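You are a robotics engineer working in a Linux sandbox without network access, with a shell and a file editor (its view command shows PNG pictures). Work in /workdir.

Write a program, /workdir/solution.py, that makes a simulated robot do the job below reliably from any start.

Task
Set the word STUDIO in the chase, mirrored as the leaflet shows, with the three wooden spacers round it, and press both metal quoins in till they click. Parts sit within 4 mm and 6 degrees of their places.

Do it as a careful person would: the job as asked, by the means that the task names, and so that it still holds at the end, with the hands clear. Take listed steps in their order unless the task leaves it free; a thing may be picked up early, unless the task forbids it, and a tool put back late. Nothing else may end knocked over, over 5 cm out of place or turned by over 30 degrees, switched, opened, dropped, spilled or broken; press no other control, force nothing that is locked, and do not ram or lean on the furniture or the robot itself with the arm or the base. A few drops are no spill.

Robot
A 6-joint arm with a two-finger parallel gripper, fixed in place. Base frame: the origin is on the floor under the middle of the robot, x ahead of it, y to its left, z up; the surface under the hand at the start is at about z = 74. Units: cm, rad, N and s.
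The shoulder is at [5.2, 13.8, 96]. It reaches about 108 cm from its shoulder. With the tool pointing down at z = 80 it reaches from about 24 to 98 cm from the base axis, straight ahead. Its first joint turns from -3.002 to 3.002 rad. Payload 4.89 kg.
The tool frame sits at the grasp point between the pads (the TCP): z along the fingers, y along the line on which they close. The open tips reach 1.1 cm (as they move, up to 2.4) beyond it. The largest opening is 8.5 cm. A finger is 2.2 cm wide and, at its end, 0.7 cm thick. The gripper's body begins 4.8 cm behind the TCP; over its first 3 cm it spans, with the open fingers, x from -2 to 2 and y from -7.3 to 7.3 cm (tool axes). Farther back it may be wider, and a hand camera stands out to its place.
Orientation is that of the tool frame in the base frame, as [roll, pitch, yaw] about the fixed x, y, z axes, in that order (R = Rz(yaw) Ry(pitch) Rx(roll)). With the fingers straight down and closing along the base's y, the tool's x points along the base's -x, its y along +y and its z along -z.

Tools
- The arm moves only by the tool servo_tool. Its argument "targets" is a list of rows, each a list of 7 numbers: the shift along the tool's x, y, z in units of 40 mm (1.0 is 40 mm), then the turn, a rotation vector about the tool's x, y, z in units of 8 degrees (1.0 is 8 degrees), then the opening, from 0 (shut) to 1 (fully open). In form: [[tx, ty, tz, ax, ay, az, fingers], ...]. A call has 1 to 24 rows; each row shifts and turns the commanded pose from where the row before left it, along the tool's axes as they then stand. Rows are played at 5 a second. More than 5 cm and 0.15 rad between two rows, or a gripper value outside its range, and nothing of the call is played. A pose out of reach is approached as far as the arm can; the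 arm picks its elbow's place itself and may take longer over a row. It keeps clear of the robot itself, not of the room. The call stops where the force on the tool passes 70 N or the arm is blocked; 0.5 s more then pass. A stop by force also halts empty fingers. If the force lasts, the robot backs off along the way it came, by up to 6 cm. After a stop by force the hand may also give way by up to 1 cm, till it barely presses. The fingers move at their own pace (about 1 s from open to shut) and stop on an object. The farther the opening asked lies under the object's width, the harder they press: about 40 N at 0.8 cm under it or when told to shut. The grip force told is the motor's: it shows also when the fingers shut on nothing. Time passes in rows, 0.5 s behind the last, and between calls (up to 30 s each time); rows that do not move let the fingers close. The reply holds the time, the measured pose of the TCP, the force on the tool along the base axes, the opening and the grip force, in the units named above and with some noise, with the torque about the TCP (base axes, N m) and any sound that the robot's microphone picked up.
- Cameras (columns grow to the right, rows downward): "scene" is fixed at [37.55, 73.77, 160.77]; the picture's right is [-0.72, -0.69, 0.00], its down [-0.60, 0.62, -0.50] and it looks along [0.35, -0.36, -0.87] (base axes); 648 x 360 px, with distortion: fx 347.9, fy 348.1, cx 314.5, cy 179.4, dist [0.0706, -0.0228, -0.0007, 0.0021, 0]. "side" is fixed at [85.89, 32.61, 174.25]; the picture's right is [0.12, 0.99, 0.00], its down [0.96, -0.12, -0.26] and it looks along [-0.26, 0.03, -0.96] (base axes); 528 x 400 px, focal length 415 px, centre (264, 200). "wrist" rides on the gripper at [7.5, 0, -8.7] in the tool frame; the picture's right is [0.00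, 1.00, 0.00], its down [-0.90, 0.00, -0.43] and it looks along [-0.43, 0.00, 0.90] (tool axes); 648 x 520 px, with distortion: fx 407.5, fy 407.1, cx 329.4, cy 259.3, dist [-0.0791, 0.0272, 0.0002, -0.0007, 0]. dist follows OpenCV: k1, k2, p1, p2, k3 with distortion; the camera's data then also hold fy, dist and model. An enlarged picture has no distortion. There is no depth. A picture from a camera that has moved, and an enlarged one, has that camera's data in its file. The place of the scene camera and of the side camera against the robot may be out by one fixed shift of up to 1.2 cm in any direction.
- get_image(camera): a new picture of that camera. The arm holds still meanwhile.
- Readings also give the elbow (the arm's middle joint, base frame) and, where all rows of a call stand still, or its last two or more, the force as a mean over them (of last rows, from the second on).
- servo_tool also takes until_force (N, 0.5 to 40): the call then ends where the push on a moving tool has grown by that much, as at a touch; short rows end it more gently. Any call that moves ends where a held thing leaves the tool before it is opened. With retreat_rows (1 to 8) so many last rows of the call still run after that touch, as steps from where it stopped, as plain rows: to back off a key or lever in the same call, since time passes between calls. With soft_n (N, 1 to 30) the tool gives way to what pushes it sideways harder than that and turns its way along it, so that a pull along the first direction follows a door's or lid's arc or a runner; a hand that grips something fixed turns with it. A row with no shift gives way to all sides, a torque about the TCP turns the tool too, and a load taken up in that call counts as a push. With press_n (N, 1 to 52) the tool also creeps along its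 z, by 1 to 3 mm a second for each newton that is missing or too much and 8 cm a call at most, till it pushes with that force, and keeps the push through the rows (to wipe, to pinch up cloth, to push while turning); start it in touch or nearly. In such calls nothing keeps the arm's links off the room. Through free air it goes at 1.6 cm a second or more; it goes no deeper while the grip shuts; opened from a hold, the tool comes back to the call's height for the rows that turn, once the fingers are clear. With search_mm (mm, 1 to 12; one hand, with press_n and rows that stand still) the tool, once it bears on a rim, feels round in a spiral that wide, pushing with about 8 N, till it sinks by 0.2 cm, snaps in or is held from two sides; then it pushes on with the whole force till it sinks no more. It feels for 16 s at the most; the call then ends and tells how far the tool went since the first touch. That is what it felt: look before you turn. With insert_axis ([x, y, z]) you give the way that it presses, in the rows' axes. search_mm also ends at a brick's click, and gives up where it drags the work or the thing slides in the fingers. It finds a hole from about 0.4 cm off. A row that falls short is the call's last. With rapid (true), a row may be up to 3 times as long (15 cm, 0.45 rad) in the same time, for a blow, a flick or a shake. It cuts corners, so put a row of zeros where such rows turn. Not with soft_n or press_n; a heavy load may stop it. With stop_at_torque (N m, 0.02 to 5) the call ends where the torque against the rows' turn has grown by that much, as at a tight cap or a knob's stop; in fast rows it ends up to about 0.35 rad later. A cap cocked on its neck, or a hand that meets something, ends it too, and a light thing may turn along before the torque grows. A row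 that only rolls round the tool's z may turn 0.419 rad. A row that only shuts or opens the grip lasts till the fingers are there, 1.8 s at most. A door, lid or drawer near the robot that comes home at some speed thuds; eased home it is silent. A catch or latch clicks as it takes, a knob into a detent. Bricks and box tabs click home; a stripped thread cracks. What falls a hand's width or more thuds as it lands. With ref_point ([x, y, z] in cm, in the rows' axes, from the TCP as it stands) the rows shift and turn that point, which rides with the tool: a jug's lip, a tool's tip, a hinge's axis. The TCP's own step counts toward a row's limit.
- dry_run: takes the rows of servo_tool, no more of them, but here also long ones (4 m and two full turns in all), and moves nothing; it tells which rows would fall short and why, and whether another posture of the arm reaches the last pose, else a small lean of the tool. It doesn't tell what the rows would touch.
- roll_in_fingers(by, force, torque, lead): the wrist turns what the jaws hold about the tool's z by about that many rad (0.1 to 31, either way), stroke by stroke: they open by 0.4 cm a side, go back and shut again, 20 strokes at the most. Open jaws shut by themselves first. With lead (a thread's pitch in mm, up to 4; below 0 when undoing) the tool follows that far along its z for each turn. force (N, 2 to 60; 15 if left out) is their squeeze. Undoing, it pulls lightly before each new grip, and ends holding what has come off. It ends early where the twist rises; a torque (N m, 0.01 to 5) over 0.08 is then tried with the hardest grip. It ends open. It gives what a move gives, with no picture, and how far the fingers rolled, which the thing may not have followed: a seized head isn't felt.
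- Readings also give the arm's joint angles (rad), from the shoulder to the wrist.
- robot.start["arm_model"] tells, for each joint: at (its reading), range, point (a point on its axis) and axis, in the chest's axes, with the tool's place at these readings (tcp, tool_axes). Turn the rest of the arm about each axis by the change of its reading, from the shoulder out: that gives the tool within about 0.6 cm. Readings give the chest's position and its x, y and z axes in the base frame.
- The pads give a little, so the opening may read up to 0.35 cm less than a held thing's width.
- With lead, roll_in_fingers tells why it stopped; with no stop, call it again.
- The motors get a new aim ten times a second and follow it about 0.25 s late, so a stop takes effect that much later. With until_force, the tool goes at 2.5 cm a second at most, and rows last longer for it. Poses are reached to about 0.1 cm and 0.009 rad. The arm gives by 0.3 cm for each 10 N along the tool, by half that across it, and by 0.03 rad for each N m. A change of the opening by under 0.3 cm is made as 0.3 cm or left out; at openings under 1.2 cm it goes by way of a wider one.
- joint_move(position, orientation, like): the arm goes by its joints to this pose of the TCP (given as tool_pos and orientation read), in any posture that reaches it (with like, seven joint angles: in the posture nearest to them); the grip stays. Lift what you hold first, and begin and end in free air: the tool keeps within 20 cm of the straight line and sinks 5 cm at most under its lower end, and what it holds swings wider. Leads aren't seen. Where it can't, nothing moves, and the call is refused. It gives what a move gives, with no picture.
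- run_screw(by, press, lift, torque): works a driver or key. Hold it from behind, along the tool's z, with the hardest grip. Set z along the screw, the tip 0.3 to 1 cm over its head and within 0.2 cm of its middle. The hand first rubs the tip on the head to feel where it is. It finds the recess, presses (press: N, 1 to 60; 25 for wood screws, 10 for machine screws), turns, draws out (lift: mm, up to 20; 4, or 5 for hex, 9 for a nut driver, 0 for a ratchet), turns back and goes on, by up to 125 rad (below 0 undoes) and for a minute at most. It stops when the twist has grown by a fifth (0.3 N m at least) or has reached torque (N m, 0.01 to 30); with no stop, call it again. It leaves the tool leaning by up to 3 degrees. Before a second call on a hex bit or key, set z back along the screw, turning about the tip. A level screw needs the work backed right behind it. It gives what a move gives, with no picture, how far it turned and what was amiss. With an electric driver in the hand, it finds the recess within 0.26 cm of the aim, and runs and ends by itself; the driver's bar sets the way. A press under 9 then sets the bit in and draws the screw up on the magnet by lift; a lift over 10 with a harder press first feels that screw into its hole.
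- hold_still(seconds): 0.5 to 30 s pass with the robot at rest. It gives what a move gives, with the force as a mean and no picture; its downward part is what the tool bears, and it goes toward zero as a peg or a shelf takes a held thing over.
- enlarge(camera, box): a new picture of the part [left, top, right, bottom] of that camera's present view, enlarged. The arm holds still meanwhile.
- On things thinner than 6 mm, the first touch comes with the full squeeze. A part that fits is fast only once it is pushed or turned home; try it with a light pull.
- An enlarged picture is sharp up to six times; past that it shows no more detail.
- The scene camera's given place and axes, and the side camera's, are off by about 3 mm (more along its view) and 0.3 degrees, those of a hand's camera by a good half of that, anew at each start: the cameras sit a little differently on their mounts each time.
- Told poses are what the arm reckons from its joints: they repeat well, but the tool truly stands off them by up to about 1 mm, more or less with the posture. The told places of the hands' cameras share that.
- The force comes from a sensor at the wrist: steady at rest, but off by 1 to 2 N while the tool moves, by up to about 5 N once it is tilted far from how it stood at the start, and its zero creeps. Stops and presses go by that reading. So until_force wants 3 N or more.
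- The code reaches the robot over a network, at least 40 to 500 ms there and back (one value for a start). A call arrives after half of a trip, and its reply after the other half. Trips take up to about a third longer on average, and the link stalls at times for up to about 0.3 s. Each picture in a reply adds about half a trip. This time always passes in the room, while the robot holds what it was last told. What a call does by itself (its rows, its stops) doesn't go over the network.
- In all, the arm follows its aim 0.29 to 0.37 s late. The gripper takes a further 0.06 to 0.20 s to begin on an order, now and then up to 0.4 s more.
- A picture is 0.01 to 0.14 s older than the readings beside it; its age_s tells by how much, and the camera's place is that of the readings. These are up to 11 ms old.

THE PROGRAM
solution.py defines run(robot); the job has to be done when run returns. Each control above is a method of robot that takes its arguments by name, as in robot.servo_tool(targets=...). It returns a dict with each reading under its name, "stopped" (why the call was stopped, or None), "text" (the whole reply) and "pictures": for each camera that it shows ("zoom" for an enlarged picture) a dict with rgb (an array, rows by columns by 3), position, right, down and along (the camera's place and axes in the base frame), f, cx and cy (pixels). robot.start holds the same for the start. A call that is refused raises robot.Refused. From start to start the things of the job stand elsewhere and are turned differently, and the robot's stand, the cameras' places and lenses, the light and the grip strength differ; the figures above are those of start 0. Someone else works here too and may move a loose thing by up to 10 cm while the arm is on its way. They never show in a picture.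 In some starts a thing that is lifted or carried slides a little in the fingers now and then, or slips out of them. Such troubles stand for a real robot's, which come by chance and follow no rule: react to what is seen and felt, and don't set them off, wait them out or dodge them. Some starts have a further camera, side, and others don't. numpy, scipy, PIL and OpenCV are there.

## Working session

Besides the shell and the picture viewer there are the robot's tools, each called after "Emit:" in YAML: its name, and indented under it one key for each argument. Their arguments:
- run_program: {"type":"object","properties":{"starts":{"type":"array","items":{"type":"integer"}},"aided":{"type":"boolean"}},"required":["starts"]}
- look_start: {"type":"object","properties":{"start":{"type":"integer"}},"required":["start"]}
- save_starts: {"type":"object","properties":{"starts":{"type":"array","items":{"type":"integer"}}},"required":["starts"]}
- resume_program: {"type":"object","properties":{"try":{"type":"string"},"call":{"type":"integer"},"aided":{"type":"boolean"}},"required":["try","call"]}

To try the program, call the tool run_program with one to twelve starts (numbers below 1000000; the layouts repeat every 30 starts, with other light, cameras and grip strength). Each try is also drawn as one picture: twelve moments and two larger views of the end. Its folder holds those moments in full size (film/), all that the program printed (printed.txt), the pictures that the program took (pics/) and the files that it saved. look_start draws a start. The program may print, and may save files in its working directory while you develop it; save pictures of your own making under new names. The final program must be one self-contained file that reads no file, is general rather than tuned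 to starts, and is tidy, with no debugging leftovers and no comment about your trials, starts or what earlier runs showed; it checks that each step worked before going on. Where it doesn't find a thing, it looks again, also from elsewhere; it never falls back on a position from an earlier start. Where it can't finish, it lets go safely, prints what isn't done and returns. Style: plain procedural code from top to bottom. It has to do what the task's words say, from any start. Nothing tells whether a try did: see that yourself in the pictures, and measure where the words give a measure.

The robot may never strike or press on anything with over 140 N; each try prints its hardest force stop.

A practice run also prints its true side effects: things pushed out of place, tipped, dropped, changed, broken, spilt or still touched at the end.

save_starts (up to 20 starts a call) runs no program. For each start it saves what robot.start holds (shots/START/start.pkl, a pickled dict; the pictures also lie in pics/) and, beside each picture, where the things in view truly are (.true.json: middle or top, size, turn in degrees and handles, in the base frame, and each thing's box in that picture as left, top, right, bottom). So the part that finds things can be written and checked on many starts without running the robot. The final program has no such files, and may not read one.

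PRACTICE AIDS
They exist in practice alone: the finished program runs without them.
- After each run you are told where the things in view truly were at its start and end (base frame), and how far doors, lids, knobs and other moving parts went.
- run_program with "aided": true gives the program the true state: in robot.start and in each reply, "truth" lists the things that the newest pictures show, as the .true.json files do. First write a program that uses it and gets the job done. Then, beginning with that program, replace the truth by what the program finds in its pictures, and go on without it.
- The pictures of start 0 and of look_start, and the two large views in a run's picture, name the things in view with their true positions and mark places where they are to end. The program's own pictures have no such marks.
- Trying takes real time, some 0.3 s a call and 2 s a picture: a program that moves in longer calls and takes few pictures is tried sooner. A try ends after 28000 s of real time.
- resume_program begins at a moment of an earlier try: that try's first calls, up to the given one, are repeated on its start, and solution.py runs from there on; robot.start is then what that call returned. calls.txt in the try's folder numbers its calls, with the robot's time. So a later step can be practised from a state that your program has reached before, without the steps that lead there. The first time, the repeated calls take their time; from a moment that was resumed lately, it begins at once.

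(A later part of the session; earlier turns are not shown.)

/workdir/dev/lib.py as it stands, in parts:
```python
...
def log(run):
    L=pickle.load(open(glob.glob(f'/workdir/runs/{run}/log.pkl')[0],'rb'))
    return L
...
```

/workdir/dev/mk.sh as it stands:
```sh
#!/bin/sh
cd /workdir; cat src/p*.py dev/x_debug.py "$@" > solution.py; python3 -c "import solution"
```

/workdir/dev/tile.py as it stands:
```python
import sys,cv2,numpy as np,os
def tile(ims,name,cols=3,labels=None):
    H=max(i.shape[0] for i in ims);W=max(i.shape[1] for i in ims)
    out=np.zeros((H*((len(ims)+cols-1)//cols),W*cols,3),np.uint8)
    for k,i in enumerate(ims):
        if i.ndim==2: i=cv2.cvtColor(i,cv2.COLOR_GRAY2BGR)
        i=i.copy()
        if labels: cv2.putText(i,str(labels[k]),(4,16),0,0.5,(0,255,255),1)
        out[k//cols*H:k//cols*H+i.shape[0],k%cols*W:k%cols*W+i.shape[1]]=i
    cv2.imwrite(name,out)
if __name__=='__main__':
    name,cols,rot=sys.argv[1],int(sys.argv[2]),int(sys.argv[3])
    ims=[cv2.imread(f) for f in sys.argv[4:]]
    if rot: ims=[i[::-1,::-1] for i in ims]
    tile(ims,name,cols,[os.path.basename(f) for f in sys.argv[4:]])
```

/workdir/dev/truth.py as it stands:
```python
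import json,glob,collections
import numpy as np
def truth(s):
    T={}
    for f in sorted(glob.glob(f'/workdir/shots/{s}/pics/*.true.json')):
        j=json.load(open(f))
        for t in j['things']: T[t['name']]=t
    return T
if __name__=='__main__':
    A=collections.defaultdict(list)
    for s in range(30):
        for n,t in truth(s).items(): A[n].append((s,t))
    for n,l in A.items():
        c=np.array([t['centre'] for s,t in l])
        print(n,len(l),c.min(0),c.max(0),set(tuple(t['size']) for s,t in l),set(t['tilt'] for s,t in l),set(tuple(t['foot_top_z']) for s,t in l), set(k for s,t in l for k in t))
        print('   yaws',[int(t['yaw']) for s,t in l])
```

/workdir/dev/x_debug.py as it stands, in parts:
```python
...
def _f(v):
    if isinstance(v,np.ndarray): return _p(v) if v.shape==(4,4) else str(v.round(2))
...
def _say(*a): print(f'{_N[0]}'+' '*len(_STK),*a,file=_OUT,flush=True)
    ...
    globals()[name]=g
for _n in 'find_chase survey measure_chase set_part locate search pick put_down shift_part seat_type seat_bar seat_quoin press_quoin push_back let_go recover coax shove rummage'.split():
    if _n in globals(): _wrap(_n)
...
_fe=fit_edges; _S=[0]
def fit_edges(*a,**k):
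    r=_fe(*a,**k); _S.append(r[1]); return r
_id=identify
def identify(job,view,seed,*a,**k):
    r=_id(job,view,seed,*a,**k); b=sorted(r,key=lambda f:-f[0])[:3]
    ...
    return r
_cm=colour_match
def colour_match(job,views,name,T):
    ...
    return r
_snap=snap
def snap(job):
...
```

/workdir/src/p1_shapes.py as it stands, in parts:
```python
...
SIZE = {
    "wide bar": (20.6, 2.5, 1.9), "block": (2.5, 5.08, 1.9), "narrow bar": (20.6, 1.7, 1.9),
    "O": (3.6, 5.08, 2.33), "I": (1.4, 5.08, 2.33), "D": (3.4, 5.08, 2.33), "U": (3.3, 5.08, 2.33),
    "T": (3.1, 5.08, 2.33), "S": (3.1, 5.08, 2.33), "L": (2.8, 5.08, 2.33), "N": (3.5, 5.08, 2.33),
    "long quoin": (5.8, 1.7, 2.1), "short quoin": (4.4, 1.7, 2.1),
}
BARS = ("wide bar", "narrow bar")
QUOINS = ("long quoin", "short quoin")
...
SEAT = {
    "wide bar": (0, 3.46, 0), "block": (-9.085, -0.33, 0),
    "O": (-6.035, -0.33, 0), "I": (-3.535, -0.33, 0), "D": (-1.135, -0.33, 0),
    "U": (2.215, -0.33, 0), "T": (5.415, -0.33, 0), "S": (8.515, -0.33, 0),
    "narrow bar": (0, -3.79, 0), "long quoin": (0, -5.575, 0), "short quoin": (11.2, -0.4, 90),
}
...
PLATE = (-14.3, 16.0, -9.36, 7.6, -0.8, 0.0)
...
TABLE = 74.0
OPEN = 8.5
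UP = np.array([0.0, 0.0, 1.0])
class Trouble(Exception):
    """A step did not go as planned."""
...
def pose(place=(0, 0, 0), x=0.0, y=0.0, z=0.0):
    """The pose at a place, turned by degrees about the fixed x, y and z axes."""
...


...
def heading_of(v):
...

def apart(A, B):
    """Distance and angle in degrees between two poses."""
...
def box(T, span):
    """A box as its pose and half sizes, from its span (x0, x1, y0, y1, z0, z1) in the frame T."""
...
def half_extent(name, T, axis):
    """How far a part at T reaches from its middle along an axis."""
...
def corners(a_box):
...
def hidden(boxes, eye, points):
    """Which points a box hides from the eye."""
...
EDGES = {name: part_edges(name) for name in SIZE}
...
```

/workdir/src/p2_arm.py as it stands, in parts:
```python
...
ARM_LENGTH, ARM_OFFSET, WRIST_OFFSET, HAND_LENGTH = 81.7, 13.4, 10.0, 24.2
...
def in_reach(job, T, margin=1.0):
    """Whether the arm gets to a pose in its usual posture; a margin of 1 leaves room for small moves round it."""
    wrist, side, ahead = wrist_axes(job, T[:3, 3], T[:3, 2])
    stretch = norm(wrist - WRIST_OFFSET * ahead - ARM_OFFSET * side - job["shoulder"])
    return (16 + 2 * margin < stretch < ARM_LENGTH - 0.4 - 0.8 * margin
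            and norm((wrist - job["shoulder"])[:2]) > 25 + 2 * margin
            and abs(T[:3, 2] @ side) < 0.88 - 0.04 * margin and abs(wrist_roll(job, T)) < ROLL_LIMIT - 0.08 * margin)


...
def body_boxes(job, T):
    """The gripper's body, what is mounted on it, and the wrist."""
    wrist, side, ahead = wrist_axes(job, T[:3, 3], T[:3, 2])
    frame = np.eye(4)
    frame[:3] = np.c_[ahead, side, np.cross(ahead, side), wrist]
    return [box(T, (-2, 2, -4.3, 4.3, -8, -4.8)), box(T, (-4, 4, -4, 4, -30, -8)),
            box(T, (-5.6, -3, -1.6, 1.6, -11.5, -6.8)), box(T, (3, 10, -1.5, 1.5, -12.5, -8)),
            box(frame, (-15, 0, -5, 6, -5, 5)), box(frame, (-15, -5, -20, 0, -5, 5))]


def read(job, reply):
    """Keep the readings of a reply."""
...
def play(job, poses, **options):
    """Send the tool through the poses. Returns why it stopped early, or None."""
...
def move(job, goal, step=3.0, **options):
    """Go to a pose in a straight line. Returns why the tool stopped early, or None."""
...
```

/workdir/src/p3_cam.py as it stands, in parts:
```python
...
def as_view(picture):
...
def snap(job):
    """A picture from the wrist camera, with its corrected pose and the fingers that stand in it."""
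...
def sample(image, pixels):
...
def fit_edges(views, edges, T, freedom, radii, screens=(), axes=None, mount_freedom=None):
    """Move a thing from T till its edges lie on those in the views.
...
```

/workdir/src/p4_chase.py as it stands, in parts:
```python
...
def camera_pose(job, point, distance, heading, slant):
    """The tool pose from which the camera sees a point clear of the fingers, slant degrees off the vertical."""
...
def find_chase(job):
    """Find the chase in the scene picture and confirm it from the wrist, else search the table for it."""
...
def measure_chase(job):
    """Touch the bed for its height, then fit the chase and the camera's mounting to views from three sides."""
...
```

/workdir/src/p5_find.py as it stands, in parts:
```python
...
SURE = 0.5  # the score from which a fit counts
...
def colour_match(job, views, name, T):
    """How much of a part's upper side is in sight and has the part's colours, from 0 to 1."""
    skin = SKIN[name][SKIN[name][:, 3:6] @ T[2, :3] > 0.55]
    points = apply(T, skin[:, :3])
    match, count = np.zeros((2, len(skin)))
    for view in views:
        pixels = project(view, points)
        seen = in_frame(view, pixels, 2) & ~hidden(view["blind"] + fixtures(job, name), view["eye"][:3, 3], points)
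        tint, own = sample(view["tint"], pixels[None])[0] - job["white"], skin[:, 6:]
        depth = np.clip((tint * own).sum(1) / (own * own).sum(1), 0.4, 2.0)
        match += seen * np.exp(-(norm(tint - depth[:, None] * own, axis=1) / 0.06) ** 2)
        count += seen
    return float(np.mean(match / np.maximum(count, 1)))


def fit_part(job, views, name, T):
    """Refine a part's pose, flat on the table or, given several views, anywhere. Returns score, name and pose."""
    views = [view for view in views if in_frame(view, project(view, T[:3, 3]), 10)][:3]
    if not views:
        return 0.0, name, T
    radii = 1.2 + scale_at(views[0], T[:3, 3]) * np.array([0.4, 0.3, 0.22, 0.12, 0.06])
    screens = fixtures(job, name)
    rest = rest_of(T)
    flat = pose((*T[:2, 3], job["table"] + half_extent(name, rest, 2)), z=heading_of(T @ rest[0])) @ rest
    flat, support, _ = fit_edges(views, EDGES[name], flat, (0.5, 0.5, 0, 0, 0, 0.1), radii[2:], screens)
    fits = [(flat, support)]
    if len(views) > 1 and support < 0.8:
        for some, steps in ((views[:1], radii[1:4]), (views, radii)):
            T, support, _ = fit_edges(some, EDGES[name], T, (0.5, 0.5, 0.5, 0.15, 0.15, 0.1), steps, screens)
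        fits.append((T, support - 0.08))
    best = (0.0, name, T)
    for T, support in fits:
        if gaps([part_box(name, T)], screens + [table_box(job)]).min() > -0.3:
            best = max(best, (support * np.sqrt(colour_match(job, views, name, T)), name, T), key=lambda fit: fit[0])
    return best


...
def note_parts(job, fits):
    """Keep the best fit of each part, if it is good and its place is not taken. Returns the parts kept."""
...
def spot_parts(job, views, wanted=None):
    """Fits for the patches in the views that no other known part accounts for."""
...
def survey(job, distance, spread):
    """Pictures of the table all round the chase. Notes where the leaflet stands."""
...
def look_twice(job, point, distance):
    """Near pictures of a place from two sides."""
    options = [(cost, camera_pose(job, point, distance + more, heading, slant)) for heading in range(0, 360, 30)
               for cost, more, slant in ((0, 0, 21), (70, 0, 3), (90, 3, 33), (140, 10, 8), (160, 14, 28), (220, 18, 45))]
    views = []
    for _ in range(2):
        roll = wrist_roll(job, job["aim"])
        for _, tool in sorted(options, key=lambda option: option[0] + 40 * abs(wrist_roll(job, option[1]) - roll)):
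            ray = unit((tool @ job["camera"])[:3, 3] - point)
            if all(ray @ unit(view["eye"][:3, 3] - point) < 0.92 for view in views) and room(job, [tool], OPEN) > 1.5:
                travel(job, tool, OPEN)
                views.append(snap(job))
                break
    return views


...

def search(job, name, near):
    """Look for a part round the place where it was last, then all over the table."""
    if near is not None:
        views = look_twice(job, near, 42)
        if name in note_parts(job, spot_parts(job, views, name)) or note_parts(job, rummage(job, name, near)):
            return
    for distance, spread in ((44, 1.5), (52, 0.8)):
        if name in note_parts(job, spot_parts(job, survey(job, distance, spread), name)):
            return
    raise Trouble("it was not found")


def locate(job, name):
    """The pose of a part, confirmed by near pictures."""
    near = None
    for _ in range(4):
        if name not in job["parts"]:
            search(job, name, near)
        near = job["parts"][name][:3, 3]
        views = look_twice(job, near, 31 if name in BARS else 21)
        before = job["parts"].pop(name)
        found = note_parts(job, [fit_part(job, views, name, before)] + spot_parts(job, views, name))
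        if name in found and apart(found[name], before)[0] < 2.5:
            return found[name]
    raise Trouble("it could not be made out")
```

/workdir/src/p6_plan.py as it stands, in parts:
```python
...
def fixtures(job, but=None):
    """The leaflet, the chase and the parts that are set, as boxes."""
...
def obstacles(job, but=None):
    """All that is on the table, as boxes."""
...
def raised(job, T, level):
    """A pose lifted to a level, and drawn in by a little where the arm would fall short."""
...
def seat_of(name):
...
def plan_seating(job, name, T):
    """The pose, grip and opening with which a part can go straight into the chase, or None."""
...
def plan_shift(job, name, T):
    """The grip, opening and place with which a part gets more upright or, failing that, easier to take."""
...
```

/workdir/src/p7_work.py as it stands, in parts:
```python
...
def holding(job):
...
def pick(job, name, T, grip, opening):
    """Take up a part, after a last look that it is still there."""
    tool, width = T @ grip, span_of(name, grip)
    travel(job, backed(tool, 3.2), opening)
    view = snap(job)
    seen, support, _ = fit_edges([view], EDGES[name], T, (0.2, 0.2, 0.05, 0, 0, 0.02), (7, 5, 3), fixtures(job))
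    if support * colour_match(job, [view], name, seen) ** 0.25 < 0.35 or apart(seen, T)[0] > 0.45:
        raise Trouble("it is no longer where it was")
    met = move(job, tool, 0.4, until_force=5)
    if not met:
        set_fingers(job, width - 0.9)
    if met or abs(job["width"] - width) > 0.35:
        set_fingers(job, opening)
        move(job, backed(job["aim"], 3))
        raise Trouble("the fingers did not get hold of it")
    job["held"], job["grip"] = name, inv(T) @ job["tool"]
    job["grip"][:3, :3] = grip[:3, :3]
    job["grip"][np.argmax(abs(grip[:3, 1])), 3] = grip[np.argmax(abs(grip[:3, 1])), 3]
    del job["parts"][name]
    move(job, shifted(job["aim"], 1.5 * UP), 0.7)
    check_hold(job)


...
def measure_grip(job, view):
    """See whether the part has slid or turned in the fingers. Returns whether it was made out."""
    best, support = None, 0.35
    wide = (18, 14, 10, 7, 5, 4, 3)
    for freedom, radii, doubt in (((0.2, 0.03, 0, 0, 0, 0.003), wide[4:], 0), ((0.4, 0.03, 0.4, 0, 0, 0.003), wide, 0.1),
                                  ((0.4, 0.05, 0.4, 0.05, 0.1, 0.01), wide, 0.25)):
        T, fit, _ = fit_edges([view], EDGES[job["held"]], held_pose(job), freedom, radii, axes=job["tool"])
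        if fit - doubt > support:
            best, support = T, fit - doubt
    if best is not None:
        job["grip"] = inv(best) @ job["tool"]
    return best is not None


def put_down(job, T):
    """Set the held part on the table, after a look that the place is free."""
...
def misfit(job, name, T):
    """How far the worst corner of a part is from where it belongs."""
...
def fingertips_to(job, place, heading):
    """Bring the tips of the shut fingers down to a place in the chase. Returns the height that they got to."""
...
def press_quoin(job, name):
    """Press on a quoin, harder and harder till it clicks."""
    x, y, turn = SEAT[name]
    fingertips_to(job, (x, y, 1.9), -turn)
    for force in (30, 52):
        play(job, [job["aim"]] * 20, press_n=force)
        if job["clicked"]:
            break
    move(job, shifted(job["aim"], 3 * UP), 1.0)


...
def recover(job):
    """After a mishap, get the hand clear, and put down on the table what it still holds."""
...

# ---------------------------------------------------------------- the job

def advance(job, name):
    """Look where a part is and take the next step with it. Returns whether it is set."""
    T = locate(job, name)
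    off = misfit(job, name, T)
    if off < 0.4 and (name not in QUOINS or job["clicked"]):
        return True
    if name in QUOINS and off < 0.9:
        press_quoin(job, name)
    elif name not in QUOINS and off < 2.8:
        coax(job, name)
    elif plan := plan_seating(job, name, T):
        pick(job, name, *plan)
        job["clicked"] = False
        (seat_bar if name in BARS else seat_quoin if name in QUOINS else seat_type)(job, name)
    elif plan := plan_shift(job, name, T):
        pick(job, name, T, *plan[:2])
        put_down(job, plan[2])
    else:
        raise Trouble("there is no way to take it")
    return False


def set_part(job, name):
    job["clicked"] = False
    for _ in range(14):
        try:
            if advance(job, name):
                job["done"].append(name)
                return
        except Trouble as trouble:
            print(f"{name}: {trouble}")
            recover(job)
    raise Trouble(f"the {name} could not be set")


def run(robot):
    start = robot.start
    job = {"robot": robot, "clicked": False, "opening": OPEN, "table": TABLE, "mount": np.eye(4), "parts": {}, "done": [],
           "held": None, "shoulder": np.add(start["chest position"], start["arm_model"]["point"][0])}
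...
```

```bash
cd /workdir; python3 - <<'E'
def sub(p,a,b,n=1):
    s=open(p).read(); assert s.count(a)>=1,(p,a); open(p,'w').write(s.replace(a,b) if n==0 else s.replace(a,b,n))
p='src/p2_arm.py'
sub(p,'''    stretch = norm(wrist - WRIST_OFFSET * ahead - ARM_OFFSET * side - job["shoulder"])
    return (16 + 2 * margin < stretch < ARM_LENGTH - 0.4 - 0.8 * margin
            and norm((wrist - job["shoulder"])[:2]) > 25 + 2 * margin
''','''    forearm_end = wrist - WRIST_OFFSET * ahead - ARM_OFFSET * side
    return (16 + 2 * margin < norm(forearm_end - job["shoulder"]) < ARM_LENGTH - 0.4 - 0.8 * margin
            and forearm_end[2] > job["table"] + 14 + margin and norm((wrist - job["shoulder"])[:2]) > 25 + 2 * margin
''')
sub(p,'''    """The gripper's body, what is mounted on it, and the wrist."""''','''    """The gripper's body, what is mounted on it, the wrist and the end of the forearm."""''')
sub(p,"box(frame, (-15, 0, -5, 6, -5, 5)), box(frame, (-15, -5, -20, 0, -5, 5))]","box(frame, (-17, 0, -8, 6, -5, 5)), box(frame, (-20, 0, -20, -8, -10, 10))]")
p='src/p5_find.py'
sub(p,'''        match += seen * np.exp(-(norm(tint - depth[:, None] * own, axis=1) / 0.06) ** 2)
''','''        glare = sample(view["rgb"], pixels[None])[0].max(1) > 245
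        match += seen * np.maximum(np.exp(-(norm(tint - depth[:, None] * own, axis=1) / 0.06) ** 2), 0.6 * glare)
''')
sub(p,'''flat on the table or, given several views, anywhere. Returns score, name and pose."""''','''lying flat or, given several views, anyhow. Returns score, name and pose."""''')
sub(p,'''    flat = pose((*T[:2, 3], job["table"] + half_extent(name, rest, 2)), z=heading_of(T @ rest[0])) @ rest
''','''    on_bed = hidden([box(job["chase"], PLATE)], T[:3, 3] - 20 * UP, T[None, :3, 3])[0]
    ground = job["chase"][2, 3] if on_bed else job["table"]
    flat = pose((*T[:2, 3], ground + half_extent(name, rest, 2)), z=heading_of(T @ rest[0])) @ rest
''')
sub(p,'''    options = [(cost, camera_pose(job, point, distance + more, heading, slant)) for heading in range(0, 360, 30)
               for cost, more, slant in ((0, 0, 21), (70, 0, 3), (90, 3, 33), (140, 10, 8), (160, 14, 28), (220, 18, 45))]
''','''    angles = ((0, 0, 21), (70, 0, 3), (90, 3, 33), (140, 10, 8), (160, 14, 28), (220, 18, 45))
    options = [(cost, camera_pose(job, point, distance + more, heading, slant))
               for heading in range(0, 360, 30) for cost, more, slant in angles]
''')
p='src/p7_work.py'
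sub(p,'''    view = snap(job)
    seen, support, _ = fit_edges([view], EDGES[name], T, (0.2, 0.2, 0.05, 0, 0, 0.02), (7, 5, 3), fixtures(job))
    if support * colour_match(job, [view], name, seen) ** 0.25 < 0.35 or apart(seen, T)[0] > 0.45:
''','''    seen, support, _ = fit_edges([snap(job)], EDGES[name], T, (0.2, 0.2, 0.05, 0, 0, 0.02), (7, 5, 3), fixtures(job))
    if support < 0.42 or apart(seen, T)[0] > 0.45:
''')
sub(p,'''    job["held"], job["grip"] = name, inv(T) @ job["tool"]
''','''    job["held"], job["grip"], job["clicked"] = name, inv(T) @ job["tool"], False
    job["locked"].discard(name)
''')
sub(p,'''    for freedom, radii, doubt in (((0.2, 0.03, 0, 0, 0, 0.003), wide[4:], 0), ((0.4, 0.03, 0.4, 0, 0, 0.003), wide, 0.1),
''','''    for freedom, radii, doubt in (((0.2, 0.03, 0, 0, 0, 0.003), wide[4:], 0),
                                  ((0.4, 0.03, 0.4, 0, 0, 0.003), wide, 0.1),
''')
sub(p,'''    """Press on a quoin, harder and harder till it clicks."""
    x, y, turn = SEAT[name]
    fingertips_to(job, (x, y, 1.9), -turn)
    for force in (30, 52):
        play(job, [job["aim"]] * 20, press_n=force)
        if job["clicked"]:
            break
''','''    """Press on a quoin, harder and harder till it clicks or is felt to be right down."""
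    x, y, turn = SEAT[name]
    down = abs(fingertips_to(job, (x, y, 1.8), -turn) - SIZE[name][2]) < 0.06
    for force in (30, 52):
        play(job, [job["aim"]] * 20, press_n=force)
        if job["clicked"]:
            break
    if job["clicked"] or down:
        job["locked"].add(name)
''')
s=open(p).read()
s=s[:s.index('# ---------------------------------------------------------------- the job')]+'''# ---------------------------------------------------------------- the job

def prepare(job):
    """Find the chase, the leaflet and the parts. The stretch of table that they stand on serves to put things down."""
    find_chase(job)
    views = survey(job, 44, 1.0)
    if "leaflet" not in job:
        views += survey(job, 52, 1.3)
    measure_chase(job)
    note_parts(job, spot_parts(job, [dict(view, eye=view["told"] @ job["mount"]) for view in views]))
    job["area"] = cv2.convexHull(np.vstack([corners(a_box)[:, :2] for a_box in obstacles(job)]).astype(np.float32))


def advance(job, name):
    """Look where a part is and take the next step with it, or mark it as done."""
    job["steps"][name] += 1
    T = locate(job, name)
    off = misfit(job, name, T)
    near = off < (0.9 if name in QUOINS else 2.8) and job["steps"][name] % 5
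    if off < TOLERANCE and (name not in QUOINS or name in job["locked"]):
        job["done"].append(name)
        if name in ("S", "narrow bar", "short quoin"):
            review(job)
    elif near:
        (press_quoin if name in QUOINS else coax)(job, name)
    elif plan := plan_seating(job, name, T):
        pick(job, name, *plan)
        (seat_bar if name in BARS else seat_quoin if name in QUOINS else seat_type)(job, name)
    elif plan := plan_shift(job, name, T):
        pick(job, name, T, *plan[:2])
        put_down(job, plan[2])
    else:
        raise Trouble("there is no way to take it")


def review(job):
    """Look over the chase. A part that is no longer seen in its place is to be done again."""
    views = look_twice(job, job["chase"][:3, 3], 31)
    for name in list(job["done"]):
        score, _, T = fit_part(job, views, name, job["chase"] @ seat_of(name))
        if score < 0.8 * SURE or misfit(job, name, T) > TOLERANCE:
            job["done"].remove(name)


def work(job):
    """Set the parts in their order, till all are done or one has taken too many steps."""
    for name in itertools.repeat(None):
        name = next((name for name in SEAT if name not in job["done"]), None)
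        if name is None or job["steps"][name] >= MOST_STEPS:
            return
        try:
            advance(job, name)
        except Trouble as trouble:
            print(f"{name}: {trouble}")
            recover(job)
'''
open(p,'w').write(s)
E
```

```text
(no output)
```

```bash
cd /workdir; cat > dev/ed.py <<'E'
def sub(p,a,b):
    p='/workdir/src/'+p; s=open(p).read(); assert s.count(a)==1,(p,s.count(a),a); open(p,'w').write(s.replace(a,b))
E
cd dev; python3 - <<'E'
from ed import sub
p='/workdir/src/p7_work.py'
s=open(p).read()
s=s[:s.index('def advance(job, name):')]+'''def advance(job, name):
    """Look where a part is and take the next step with it, or mark it as done."""
    T = locate(job, name)
    off = misfit(job, name, T)
    close = off < (0.9 if name in QUOINS else 2.8)
    if (close and name in job["locked"]) if name in QUOINS else off < TOLERANCE:
        job["done"].append(name)
    elif close and job["pushes"][name] < 3:
        job["pushes"][name] += 1
        (press_quoin if name in QUOINS else coax)(job, name)
    else:
        job["pushes"][name] = 0
        if plan := plan_seating(job, name, T):
            pick(job, name, *plan)
            (seat_bar if name in BARS else seat_quoin if name in QUOINS else seat_type)(job, name)
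        elif plan := plan_shift(job, name, T):
            pick(job, name, T, *plan[:2])
            put_down(job, plan[2])
        else:
            raise Trouble("there is no way to take it")


def review(job):
    """Look over the chase. A part that is no longer seen in its place is to be done again."""
    views = look_twice(job, job["chase"][:3, 3], 31)
    for name in list(job["done"]):
        score, _, T = fit_part(job, views, name, job["chase"] @ seat_of(name))
        if score < 0.8 * SURE or misfit(job, name, T) > TOLERANCE:
            job["done"].remove(name)


def set_parts(job, names):
    """Set the parts in their order. Where one does not go in, check those that went in before it."""
    baulked = False
    while name := next((name for name in names if name not in job["done"]), None):
        job["steps"][name] += 1
        if job["steps"][name] > MOST_STEPS:
            raise Trouble(f"the {name} could not be set")
        try:
            if baulked:
                review(job)
            else:
                advance(job, name)
            baulked = False
        except Trouble as trouble:
            print(f"{name}: {trouble}")
            baulked = job["held"] and holding(job)
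            recover(job)


def new_job(robot):
    start = robot.start
    job = {"robot": robot, "shoulder": np.add(start["chest position"], start["arm_model"]["point"][0]),
           "opening": OPEN, "table": TABLE, "mount": np.eye(4), "held": None, "clicked": False,
           "parts": {}, "last seen": {}, "done": [], "locked": set(),
           "steps": dict.fromkeys(SEAT, 0), "pushes": dict.fromkeys(SEAT, 0)}
    read(job, start)
    job["aim"] = job["tool"]
    job["camera"] = inv(job["tool"]) @ as_view(start["pictures"]["wrist"])["eye"]
    return job


def run(robot):
    job = new_job(robot)
    try:
        prepare(job)
        for names in ([name for name in SEAT if name not in QUOINS], SEAT):
            set_parts(job, names)
            review(job)
            set_parts(job, names)
    except (Trouble, robot.Refused) as trouble:
        print(f"Giving up: {trouble}")
        recover(job)
    move(job, raised(job, job["aim"], job["table"] + 22), until_force=10)
    left = [name for name in SEAT if name not in job["done"]]
    print("Not done: " + ", ".join(left) if left else "STUDIO is set and both quoins are pressed in.")
'''
open(p,'w').write(s)
sub('p7_work.py','''# ---------------------------------------------------------------- the job
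''','''# ---------------------------------------------------------------- the job

TOLERANCE = 0.4  # how far any corner of a part may be from its place
MOST_STEPS = 18  # for one part

''')
sub('p5_find.py','''def search(job, name, near):
    """Look for a part round the place where it was last, then all over the table."""
    if near is not None:
''','''def search(job, name):
    """Look for a part round the place where it was last, then all over the table."""
    if (near := job["last seen"].get(name)) is not None:
''')
sub('p5_find.py','''    near = None
    for _ in range(4):
        if name not in job["parts"]:
            search(job, name, near)
        near = job["parts"][name][:3, 3]
''','''    for _ in range(4):
        if name not in job["parts"]:
            search(job, name)
        near = job["last seen"][name] = job["parts"][name][:3, 3]
''')
p='/workdir/dev/x_debug.py'
s=open(p).read()
s=s.replace("measure_chase set_part locate","measure_chase review locate")
a=s.index("_cm=colour_match"); b=s.index("_snap=snap")
s=s[:a]+'''_fp=fit_part
def fit_part(job,views,name,T):
    r=_fp(job,views,name,T)
    if _STK and _STK[-1]=='review': _say('reviewed',_f(r))
    return r
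'''+s[b:]
s=s.replace("r=_fe(*a,**k); _S.append(r[1]); return r","r=_fe(*a,**k); _S.append(r[1])\n    if _STK and _STK[-1]=='pick': _say('last look',_f(r[1]),_f(apart(r[0],a[2])[0]))\n    return r")
open(p,'w').write(s)
E
sh mk.sh; (python3 plansim.py 0 > /tmp/ps0.txt 2>&1 &  python3 plansim.py 2 > /tmp/ps1.txt 2>&1; wait); cat /tmp/ps0.txt /tmp/ps1.txt | cut -c1-200
```

```text
2 0 S:cant7
6 0 short quoin:high10
19 0 FAIL D no way to take held=None r=95 leaf=[17. 12.]
29 0 wide bar:high8
{'cant0': 95, 'cant7': 1, 'fail': 1}
0 2 wide bar:cant8
2 2 S:1views FAIL S no way to take held=None r=111 leaf=[-38.   1.]
17 2 long quoin:high14
19 2 D:high10
21 2 wide bar:cant8
24 2 O:cant8 O:high10
{'cant8': 3, 'cant0': 104, 'fail': 1}
```

Emit:
run_program:
  starts: [3,11,12,13,14,15,16,17]
  aided: true

```text
start 3: the program ran to its end; ended at 1155 s after 553 calls; force stops 0; side effects: none; picture: runs/016_start3/film.png
truly, at the start (base frame, cm): wide furniture bar middle [81.9, 6.4, 74.9], turned -123.0 degrees; narrow furniture bar middle [60.7, 33.1, 74.9], turned -89.0 degrees; short furniture block middle [85.2, 34.6, 74.9], turned -149.0 degrees; letter o block middle [75.5, -12.1, 75.2], turned 112.0 degrees; letter i block middle [92.1, -8.6, 75.2], turned 146.0 degrees; letter d block middle [65.7, -0.5, 75.2], turned 56.0 degrees; letter u block middle [85.3, 45.8, 75.2], turned -19.0 degrees; letter t block middle [81.0, 59.3, 75.2], turned -68.0 degrees; letter s block middle [63.1, 59.5, 75.2], turned -155.0 degrees; short spring quoin middle [56.0, -6.9, 74.8], turned 84.0 degrees; long spring quoin middle [57.4, 13.0, 74.8], turned -159.0 degrees; letter l block middle [63.5, -7.5, 75.2], turned -92.0 degrees
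truly, at the end (base frame, cm): wide furniture bar middle [76.4, 25.1, 75.7], turned -90.0 degrees; narrow furniture bar middle [69.2, 25.0, 75.7], turned -90.0 degrees; short furniture block middle [72.6, 34.1, 75.7], turned -90.0 degrees; letter o block middle [72.6, 31.0, 76.0], turned 90.0 degrees; letter i block middle [72.6, 28.5, 76.0], turned 90.0 degrees; letter d block middle [72.6, 26.1, 76.0], turned -90.0 degrees; letter u block middle [72.7, 22.8, 76.0], turned -90.0 degrees; letter t block middle [72.7, 19.6, 76.0], turned -90.0 degrees; letter s block middle [72.7, 16.5, 76.0], turned -90.0 degrees; short spring quoin middle [72.6, 13.9, 75.9], turned -90.0 degrees; long spring quoin middle [67.4, 25.0, 75.9], turned 90.0 degrees; letter n block middle [73.0, 55.0, 75.2], turned -88.0 degrees; leaflet middle [107.1, 31.8, 87.3], turned -89.0 degrees; letter l block middle [63.5, -7.5, 75.2], turned -92.0 degrees
wide bar: it slipped out of the fingers
D: it slipped out of the fingers
T: stopped in row 5: the held thing left the tool; the commanded pose is now the measured one
STUDIO is set and both quoins are pressed in.
END done 11 clicks 2 calls 553 t 1154.8 cpu 64

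start 11: the program ran to its end; ended at 762 s after 449 calls; force stops 0; side effects: none; picture: runs/016_start11/film.png
truly, at the start (base frame, cm): wide furniture bar middle [74.7, 38.7, 74.9], turned 107.0 degrees; narrow furniture bar middle [49.7, 30.7, 74.9], turned 96.0 degrees; short furniture block middle [70.4, 63.4, 74.9], turned 91.0 degrees; letter o block middle [70.4, 9.3, 75.2], turned -53.0 degrees; letter i block middle [47.8, 11.6, 75.2], turned 83.0 degrees; letter d block middle [70.5, -1.2, 75.2], turned 140.0 degrees; letter u block middle [52.5, 61.7, 75.2], turned -3.0 degrees; letter t block middle [49.3, 49.7, 75.2], turned 171.0 degrees; letter s block middle [43.8, 31.9, 75.2], turned 4.0 degrees; short spring quoin middle [46.5, -6.8, 74.8], turned 15.0 degrees; long spring quoin middle [57.4, 8.5, 74.8], turned -115.0 degrees; letter l block middle [53.5, -2.5, 75.2], turned -92.0 degrees
truly, at the end (base frame, cm): wide furniture bar middle [66.5, 30.0, 75.7], turned 90.0 degrees; narrow furniture bar middle [59.2, 30.0, 75.7], turned 90.0 degrees; short furniture block middle [62.7, 39.1, 75.7], turned 90.0 degrees; letter o block middle [62.7, 36.0, 76.0], turned -90.0 degrees; letter i block middle [62.7, 33.5, 76.0], turned 90.0 degrees; letter d block middle [62.7, 31.1, 76.0], turned -90.0 degrees; letter u block middle [62.7, 27.8, 76.0], turned -90.0 degrees; letter t block middle [62.7, 24.6, 76.0], turned -90.0 degrees; letter s block middle [62.7, 21.4, 76.0], turned -90.0 degrees; short spring quoin middle [62.6, 18.8, 75.9], turned -90.0 degrees; long spring quoin middle [57.4, 30.0, 75.9], turned -91.0 degrees; leaflet middle [93.9, 27.8, 87.3], turned -95.0 degrees; letter n block middle [63.0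, 60.0, 75.2], turned -88.0 degrees; letter l block middle [53.5, -2.5, 75.2], turned -92.0 degrees
STUDIO is set and both quoins are pressed in.
END done 11 clicks 2 calls 449 t 762.2 cpu 40

start 12: the program ran to its end; ended at 986 s after 490 calls; force stops 0; side effects: none; picture: runs/016_start12/film.png
truly, at the start (base frame, cm): wide furniture bar middle [84.7, 36.0, 74.9], turned -117.0 degrees; narrow furniture bar middle [52.5, 26.4, 74.9], turned 79.0 degrees; short furniture block middle [84.6, 54.7, 74.9], turned 60.0 degrees; letter o block middle [83.2, 21.4, 75.2], turned -25.0 degrees; letter i block middle [70.0, 3.3, 75.2], turned 77.0 degrees; letter d block middle [77.2, 4.6, 75.2], turned 61.0 degrees; letter u block middle [55.2, 66.8, 75.2], turned 148.0 degrees; letter t block middle [56.5, 58.0, 75.2], turned -158.0 degrees; letter s block middle [56.2, 50.1, 75.2], turned 91.0 degrees; short spring quoin middle [85.4, 4.3, 74.8], turned 87.0 degrees; long spring quoin middle [83.7, -7.0, 74.8], turned -16.0 degrees; letter l block middle [58.5, -2.5, 75.2], turned -92.0 degrees
truly, at the end (base frame, cm): wide furniture bar middle [71.4, 30.0, 75.7], turned -90.0 degrees; narrow furniture bar middle [64.3, 30.0, 75.7], turned 90.0 degrees; short furniture block middle [67.6, 39.1, 75.7], turned 90.0 degrees; letter o block middle [67.6, 36.0, 76.0], turned -90.0 degrees; letter i block middle [67.6, 33.5, 76.0], turned 90.0 degrees; letter d block middle [67.6, 31.1, 76.0], turned -90.0 degrees; letter u block middle [67.7, 27.8, 76.0], turned -90.0 degrees; letter t block middle [67.7, 24.6, 76.0], turned -90.0 degrees; letter s block middle [67.7, 21.5, 76.0], turned -90.0 degrees; short spring quoin middle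 [67.6, 18.9, 75.9], turned 90.0 degrees; long spring quoin middle [62.4, 30.0, 75.9], turned -90.0 degrees; letter n block middle [68.0, 60.0, 75.2], turned -88.0 degrees; letter l block middle [58.5, -2.5, 75.2], turned -92.0 degrees; leaflet middle [103.4, 23.7, 87.3], turned -86.0 degrees
STUDIO is set and both quoins are pressed in.
END done 11 clicks 2 calls 490 t 986.1 cpu 48

start 13: the program ran to its end; ended at 515 s after 248 calls; force stops 0; side effects: none; picture: runs/016_start13/film.png
truly, at the start (base frame, cm): wide furniture bar middle [75.5, 30.4, 74.9], turned -71.0 degrees; narrow furniture bar middle [55.3, 53.9, 74.9], turned -154.0 degrees; short furniture block middle [79.3, 51.4, 74.9], turned -16.0 degrees; letter o block middle [50.0, 12.4, 75.2], turned 61.0 degrees; letter i block middle [77.5, -3.4, 75.2], turned 59.0 degrees; letter d block middle [73.1, 7.2, 75.2], turned -143.0 degrees; letter u block middle [49.1, 30.4, 75.2], turned -22.0 degrees; letter t block middle [61.6, 75.5, 75.2], turned -48.0 degrees; letter s block middle [53.9, 75.6, 75.2], turned 57.0 degrees; short spring quoin middle [74.5, 14.9, 74.8], turned -38.0 degrees; long spring quoin middle [65.6, 2.5, 74.8], turned -70.0 degrees; letter l block middle [53.5, 2.5, 75.2], turned -92.0 degrees
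truly, at the end (base frame, cm): wide furniture bar middle [66.4, 35.0, 75.7], turned -90.0 degrees; narrow furniture bar middle [55.3, 53.9, 74.9], turned -154.0 degrees; short furniture block middle [62.6, 44.1, 75.7], turned -90.0 degrees; letter o block middle [62.6, 41.0, 76.0], turned 90.0 degrees; letter i block middle [62.6, 38.5, 76.0], turned 90.0 degrees; letter d block middle [73.1, 7.2, 75.2], turned -143.0 degrees; letter u block middle [49.1, 30.4, 75.2], turned -22.0 degrees; letter t block middle [61.6, 75.5, 75.2], turned -48.0 degrees; letter s block middle [53.9, 75.6, 75.2], turned 57.0 degrees; short spring quoin middle [74.5, 14.9, 74.8], turned -38.0 degrees; long spring quoin middle [65.6, 2.5, 74.8], turned -70.0 degrees; letter l block middle [53.5, 2.5, 75.2], turned -92.0 degrees; leaflet middle [96.5, 35.9, 87.3], turned -99.0 degrees
D: there is no way to take it
D: there is no way to take it
D: there is no way to take it
D: there is no way to take it
D: there is no way to take it
D: there is no way to take it
D: there is no way to take it
D: there is no way to take it
D: there is no way to take it
D: there is no way to take it
D: there is no way to take it
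D: there is no way to take it
D: there is no way to take it
D: there is no way to take it
D: there is no way to take it
D: there is no way to take it
D: there is no way to take it
D: there is no way to take it
Giving up: the D could not be set
Not done: D, U, T, S, narrow bar, long quoin, short quoin
END done 4 clicks 0 calls 248 t 514.7 cpu 44

start 14: the program ran to its end; ended at 852 s after 444 calls; force stops 0; side effects: none; picture: runs/016_start14/film.png
truly, at the start (base frame, cm): wide furniture bar middle [75.0, 42.6, 74.9], turned 130.0 degrees; narrow furniture bar middle [47.1, 32.0, 74.9], turned -92.0 degrees; short furniture block middle [72.6, 61.1, 74.9], turned -20.0 degrees; letter o block middle [54.9, 4.8, 75.2], turned 76.0 degrees; letter i block middle [76.4, -9.0, 75.2], turned -60.0 degrees; letter d block middle [86.6, -8.3, 75.2], turned -75.0 degrees; letter u block middle [55.2, 61.2, 75.2], turned 158.0 degrees; letter t block middle [51.4, 50.8, 75.2], turned 51.0 degrees; letter s block middle [59.5, 50.0, 75.2], turned 48.0 degrees; short spring quoin middle [61.2, 8.7, 74.8], turned -168.0 degrees; long spring quoin middle [60.3, -9.7, 74.8], turned 62.0 degrees; letter l block middle [53.5, -2.5, 75.2], turned -92.0 degrees
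truly, at the end (base frame, cm): wide furniture bar middle [66.5, 30.0, 75.7], turned 90.0 degrees; narrow furniture bar middle [59.2, 30.0, 75.7], turned -90.0 degrees; short furniture block middle [62.7, 39.1, 75.7], turned -90.0 degrees; letter o block middle [62.7, 36.0, 76.0], turned 90.0 degrees; letter i block middle [62.7, 33.5, 76.0], turned -90.0 degrees; letter d block middle [62.7, 31.1, 76.0], turned -90.0 degrees; letter u block middle [62.7, 27.8, 76.0], turned -90.0 degrees; letter t block middle [62.7, 24.6, 76.0], turned -90.0 degrees; letter s block middle [62.7, 21.4, 76.0], turned -90.0 degrees; short spring quoin middle [62.6, 18.8, 75.9], turned -90.0 degrees; long spring quoin middle [57.4, 30.0, 75.9], turned 90.0 degrees; letter n block middle [63.0, 60.0, 75.2], turned -88.0 degrees; letter l block middle [53.5, -2.5, 75.2], turned -92.0 degrees; leaflet middle [98.3, 22.4, 87.3], turned -93.0 degrees
long quoin: it is no longer where it was
STUDIO is set and both quoins are pressed in.
END done 11 clicks 2 calls 444 t 851.6 cpu 43

start 15: the program ran to its end; ended at 780 s after 449 calls; force stops 0; side effects: none; picture: runs/016_start15/film.png
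truly, at the start (base frame, cm): wide furniture bar middle [77.7, 28.3, 74.9], turned -75.0 degrees; narrow furniture bar middle [47.0, 36.6, 74.9], turned -100.0 degrees; short furniture block middle [76.2, 44.0, 74.9], turned -39.0 degrees; letter o block middle [61.5, 5.2, 75.2], turned 38.0 degrees; letter i block middle [76.7, 10.7, 75.2], turned 79.0 degrees; letter d block middle [72.4, 4.5, 75.2], turned 170.0 degrees; letter u block middle [51.4, 65.1, 75.2], turned -120.0 degrees; letter t block middle [72.2, 58.0, 75.2], turned 12.0 degrees; letter s block middle [51.1, 57.7, 75.2], turned 50.0 degrees; short spring quoin middle [46.7, 13.2, 74.8], turned -83.0 degrees; long spring quoin middle [72.9, -7.1, 74.8], turned 126.0 degrees; letter l block middle [53.5, 2.5, 75.2], turned -92.0 degrees
truly, at the end (base frame, cm): wide furniture bar middle [66.4, 35.0, 75.7], turned -90.0 degrees; narrow furniture bar middle [59.2, 35.0, 75.7], turned -90.0 degrees; short furniture block middle [62.6, 44.1, 75.7], turned -90.0 degrees; letter o block middle [62.6, 41.0, 76.0], turned 90.0 degrees; letter i block middle [62.6, 38.5, 76.0], turned 90.0 degrees; letter d block middle [62.6, 36.1, 76.0], turned -90.0 degrees; letter u block middle [62.6, 32.8, 76.0], turned -90.0 degrees; letter t block middle [62.6, 29.6, 76.0], turned -90.0 degrees; letter s block middle [62.6, 26.5, 76.0], turned -90.0 degrees; short spring quoin middle [62.6, 23.9, 75.9], turned -90.0 degrees; long spring quoin middle [57.4, 35.0, 75.9], turned -90.0 degrees; letter n block middle [63.0, 65.0, 75.2], turned -88.0 degrees; leaflet middle [96.9, 34.9, 87.3], turned -93.0 degrees; letter l block middle [53.5, 2.5, 75.2], turned -92.0 degrees
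wide bar: it is no longer where it was
STUDIO is set and both quoins are pressed in.
END done 11 clicks 2 calls 449 t 780.2 cpu 50

start 16: the program ran to its end; ended at 837 s after 423 calls; force stops 0; side effects: none; picture: runs/016_start16/film.png
truly, at the start (base frame, cm): wide furniture bar middle [77.9, 10.0, 74.9], turned -112.0 degrees; narrow furniture bar middle [48.7, 18.6, 74.9], turned 79.0 degrees; short furniture block middle [79.7, 39.0, 74.9], turned 161.0 degrees; letter o block middle [60.9, -11.0, 75.2], turned -8.0 degrees; letter i block middle [49.3, 0.7, 75.2], turned -174.0 degrees; letter d block middle [57.3, -19.7, 75.2], turned -141.0 degrees; letter u block middle [56.9, 38.7, 75.2], turned -123.0 degrees; letter t block middle [70.9, 53.7, 75.2], turned -66.0 degrees; letter s block middle [61.9, 56.6, 75.2], turned -46.0 degrees; short spring quoin middle [54.7, -2.3, 74.8], turned -43.0 degrees; long spring quoin middle [86.6, -8.6, 74.8], turned -66.0 degrees
truly, at the end (base frame, cm): wide furniture bar middle [66.5, 20.0, 75.7], turned -90.0 degrees; narrow furniture bar middle [59.3, 20.0, 75.7], turned 90.0 degrees; short furniture block middle [62.7, 29.1, 75.7], turned 90.0 degrees; letter o block middle [62.7, 26.0, 76.0], turned 90.0 degrees; letter i block middle [62.7, 23.5, 76.0], turned -90.0 degrees; letter d block middle [62.7, 21.1, 76.0], turned -90.0 degrees; letter u block middle [62.7, 17.8, 76.0], turned -90.0 degrees; letter t block middle [62.7, 14.6, 76.0], turned -90.0 degrees; letter s block middle [62.7, 11.5, 76.0], turned -90.0 degrees; short spring quoin middle [62.6, 8.8, 75.9], turned -90.0 degrees; long spring quoin middle [57.4, 20.0, 75.9], turned -90.0 degrees; letter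 n block middle [63.0, 50.0, 75.2], turned -88.0 degrees; leaflet middle [96.7, 25.3, 87.3], turned -96.0 degrees; letter l block middle [53.5, -12.5, 75.2], turned -92.0 degrees
STUDIO is set and both quoins are pressed in.
END done 11 clicks 2 calls 423 t 837.0 cpu 50

start 17: the program ran to its end; ended at 903 s after 457 calls; force stops 0; side effects: none; picture: runs/016_start17/film.png
truly, at the start (base frame, cm): wide furniture bar middle [72.6, 29.0, 74.9], turned 110.0 degrees; narrow furniture bar middle [43.7, 54.5, 74.9], turned -102.0 degrees; short furniture block middle [70.2, 56.4, 74.9], turned 28.0 degrees; letter o block middle [53.9, 12.1, 75.2], turned 168.0 degrees; letter i block middle [67.0, 0.8, 75.2], turned 80.0 degrees; letter d block middle [64.2, 9.2, 75.2], turned -120.0 degrees; letter u block middle [74.5, 49.1, 75.2], turned -11.0 degrees; letter t block middle [60.3, 54.7, 75.2], turned -165.0 degrees; letter s block middle [71.6, 67.3, 75.2], turned -58.0 degrees; short spring quoin middle [45.3, 11.2, 74.8], turned -70.0 degrees; long spring quoin middle [79.9, -0.1, 74.8], turned -72.0 degrees; letter l block middle [48.5, 2.5, 75.2], turned -92.0 degrees
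truly, at the end (base frame, cm): wide furniture bar middle [61.5, 35.0, 75.7], turned 90.0 degrees; narrow furniture bar middle [54.2, 35.0, 75.7], turned -90.0 degrees; short furniture block middle [57.7, 44.1, 75.7], turned 90.0 degrees; letter o block middle [57.7, 41.0, 76.0], turned -90.0 degrees; letter i block middle [57.7, 38.5, 76.0], turned 90.0 degrees; letter d block middle [57.7, 36.1, 76.0], turned -90.0 degrees; letter u block middle [57.7, 32.8, 76.0], turned -90.0 degrees; letter t block middle [57.7, 29.6, 76.0], turned -90.0 degrees; letter s block middle [57.7, 26.4, 76.0], turned -90.0 degrees; short spring quoin middle [57.6, 23.8, 75.9], turned -90.0 degrees; long spring quoin middle [52.4, 35.0, 75.9], turned 90.0 degrees; letter n block middle [58.0, 65.0, 75.2], turned -88.0 degrees; leaflet middle [91.3, 43.9, 87.3], turned -97.0 degrees; letter l block middle [48.5, 2.5, 75.2], turned -92.0 degrees
STUDIO is set and both quoins are pressed in.
END done 11 clicks 2 calls 457 t 903.1 cpu 45
```

```bash
cd /workdir; n=$(grep -n "TROUBLE" runs/016_start13/trace.txt | head -1 | cut -d: -f1); sed -n "$((n-1)),+3p" runs/016_start13/trace.txt | cut -c1-200; grep -n -m3 -A8 "locate D" runs/016_start13/trace.txt | cut -c1-150 | head -24; grep -m3 "leaflet\|noted" runs/016_start13/trace.txt; grep -B6 -A10 "slipped out" runs/016_start3/trace.txt | grep -v "snap\|seed" | cut -c1-170; cd dev; python3 - <<'E'
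from lib import *
L=log('016_start13'); j=L[-1]['job']
for n,T in j['parts'].items(): print(n,T[:3,3].round(1),Rotation.from_matrix(T[:3,:3]).as_euler('xyz',True).round())
print(len(L))
E
```

```text
168:156 locate D
169-158  snap 35
170-160  snap 36
171-160  noted D:0.74
172-160 locate -> [73.09 7.15 75.25 | 0.0 0.0 -142.2]
173-160 misfit -> 33.46
174-160 recover
175:161 locate D
176-163  snap 37
177-165  snap 38
178-165  noted D:0.77
179-165 locate -> [73.09 7.15 75.25 | 0.0 0.0 -141.9]
180-165 misfit -> 33.44
181-165 recover
182:166 locate D
183-168  snap 39
184-170  snap 40
185-170  noted D:0.76
186-170 locate -> [73.09 7.16 75.25 | 0.0 0.0 -141.9]
187-170 misfit -> 33.44
188-170 recover
189-171 locate D
190-173  snap 41
14  spot_leaflet -> ([86.88 37.43 74.00 | 0.0 0.0 -99.2], 0.72)
26 noted narrow bar:0.81 block:0.81 T:0.75 O:0.72 N:0.69 U:0.68 L:0.65 S:0.65 wide bar:0.63 D:0.63 long quoin:0.58 I:0.55
30  noted wide bar:0.87 block:0.76 N:0.58 short quoin:0.51
35 seat_bar wide bar
38  grip change wide bar [0.04 0.05 0.00 | 0.0 0.0 -0.3] sup (0.75, 0.63, 0.78) TRUE [ 0.08 -0.01 -0.64] tilt 6
43  . until=4.0 part [0.78 2.94 2.35 | -0.0 0.3 -0.1] F [ 1.1 -0.3  1.2] w 2.5 
44  . until=5 part [0.97 3.03 2.30 | 0.1 -3.9 -0.1] F [-0.2 -0.1  1.6] w 2.5 
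45  . until=4.0 part [0.72 2.93 2.30 | 0.0 -4.1 -0.1] F [ 0.  -0.1  0.5] w 1.36 stopped in row 4: the held thing left the tool; the commanded pose is now the measured one
45  !!! TROUBLE it slipped out of the fingers
45 recover
46 locate wide bar
50  noted U:0.79 wide bar:0.75 S:0.73 T:0.59
--
192 misfit -> 31.40
192 pick D [65.64 -0.50 75.19 | 0.0 0.0 55.8] [0.00 0.00 2.11 | 180.0 0.0 180.0] 6.88
194  last look 0.93 0.08
195  . until=5 tool [25.57 -7.13 2.43 | 180.0 -0.1 -34.0] F [-0.9 -0.2  0.7] w 6.9 
197  .  part [25.63 -7.13 1.90 | 0.0 0.1 146.0] F [-0.9 -0.1 -0.3] w 4.25 stopped in row 3: the held thing left the tool; the commanded pose is now the measured one
197  !!! TROUBLE it slipped out of the fingers
197 recover
198 locate D
202  noted D:0.81
202 locate -> [65.85 -0.59 75.19 | 0.0 0.0 56.6]
202 misfit -> 31.45
202 pick D [65.85 -0.59 75.19 | 0.0 0.0 56.6] [0.00 0.00 2.11 | 180.0 0.0 180.0] 6.88
narrow bar [55.1 53.8 75. ] [ 0.  0. 27.]
T [61.4 75.4 75.3] [  0.   0. -47.]
N [62.9 64.7 75.3] [  0.   0. -87.]
U [73.2  7.3 75.4] [  -1.    0. -142.]
L [53.6  2.4 75.3] [  0.   0. -92.]
S [53.8 75.4 75.3] [ 0.  0. 58.]
long quoin [65.8  2.5 74.9] [ 90.   0. -71.]
short quoin [74.4 15.1 74.9] [90. -0. 49.]
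wide bar [66.5 35.  75.8] [  0.   0. -90.]
block [62.6 44.1 75.8] [  0.   0. -90.]
O [62.7 41.  76.1] [  0.   0. -90.]
I [62.7 38.5 76.1] [  0.   0. -90.]
D [73.1  7.2 75.3] [   0.    0. -142.]
71sed: invalid option -- '1'
Usage: sed [OPTION]... {script-only-if-no-other-script} [input-file]...

  -n, --quiet, --silent
                 suppress automatic printing of pattern space
      --debug
                 annotate program execution
  -e script, --expression=script
                 add the script to the commands to be executed
  -f script-file, --file=script-file
                 add the contents of script-file to the commands to be executed
  --follow-symlinks
                 follow symlinks when processing in place
  -i[SUFFIX], --in-place[=SUFFIX]
                 edit files in place (makes backup if SUFFIX supplied)
  -l N, --line-length=N
                 specify the desired line-wrap length for the 'l' command
  --posix
                 disable all GNU extensions.
  -E, -r, --regexp-extended
                 use extended regular expressions in the script
                 (for portability use POSIX -E).
  -s, --separate
                 consider files as separate rather than as a single,
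                 continuous long stream.
      --sandbox
                 operate in sandbox mode (disable e/r/w commands).
  -u, --unbuffered
                 load minimal amounts of data from the input files and flush
                 the output buffers more often
  -z, --null-data
                 separate lines by NUL characters
      --help     display this help and exit
      --version  output version information and exit

If no -e, --expression, -f, or --file option is given, then the first
non-option argument is taken as the sed script to interpret.  All
remaining arguments are names of input files; if no input files are
specified, then the standard input is read.

GNU sed home page: <https://www.gnu.org/software/sed/>.
General help using GNU software: <https://www.gnu.org/gethelp/>.
```

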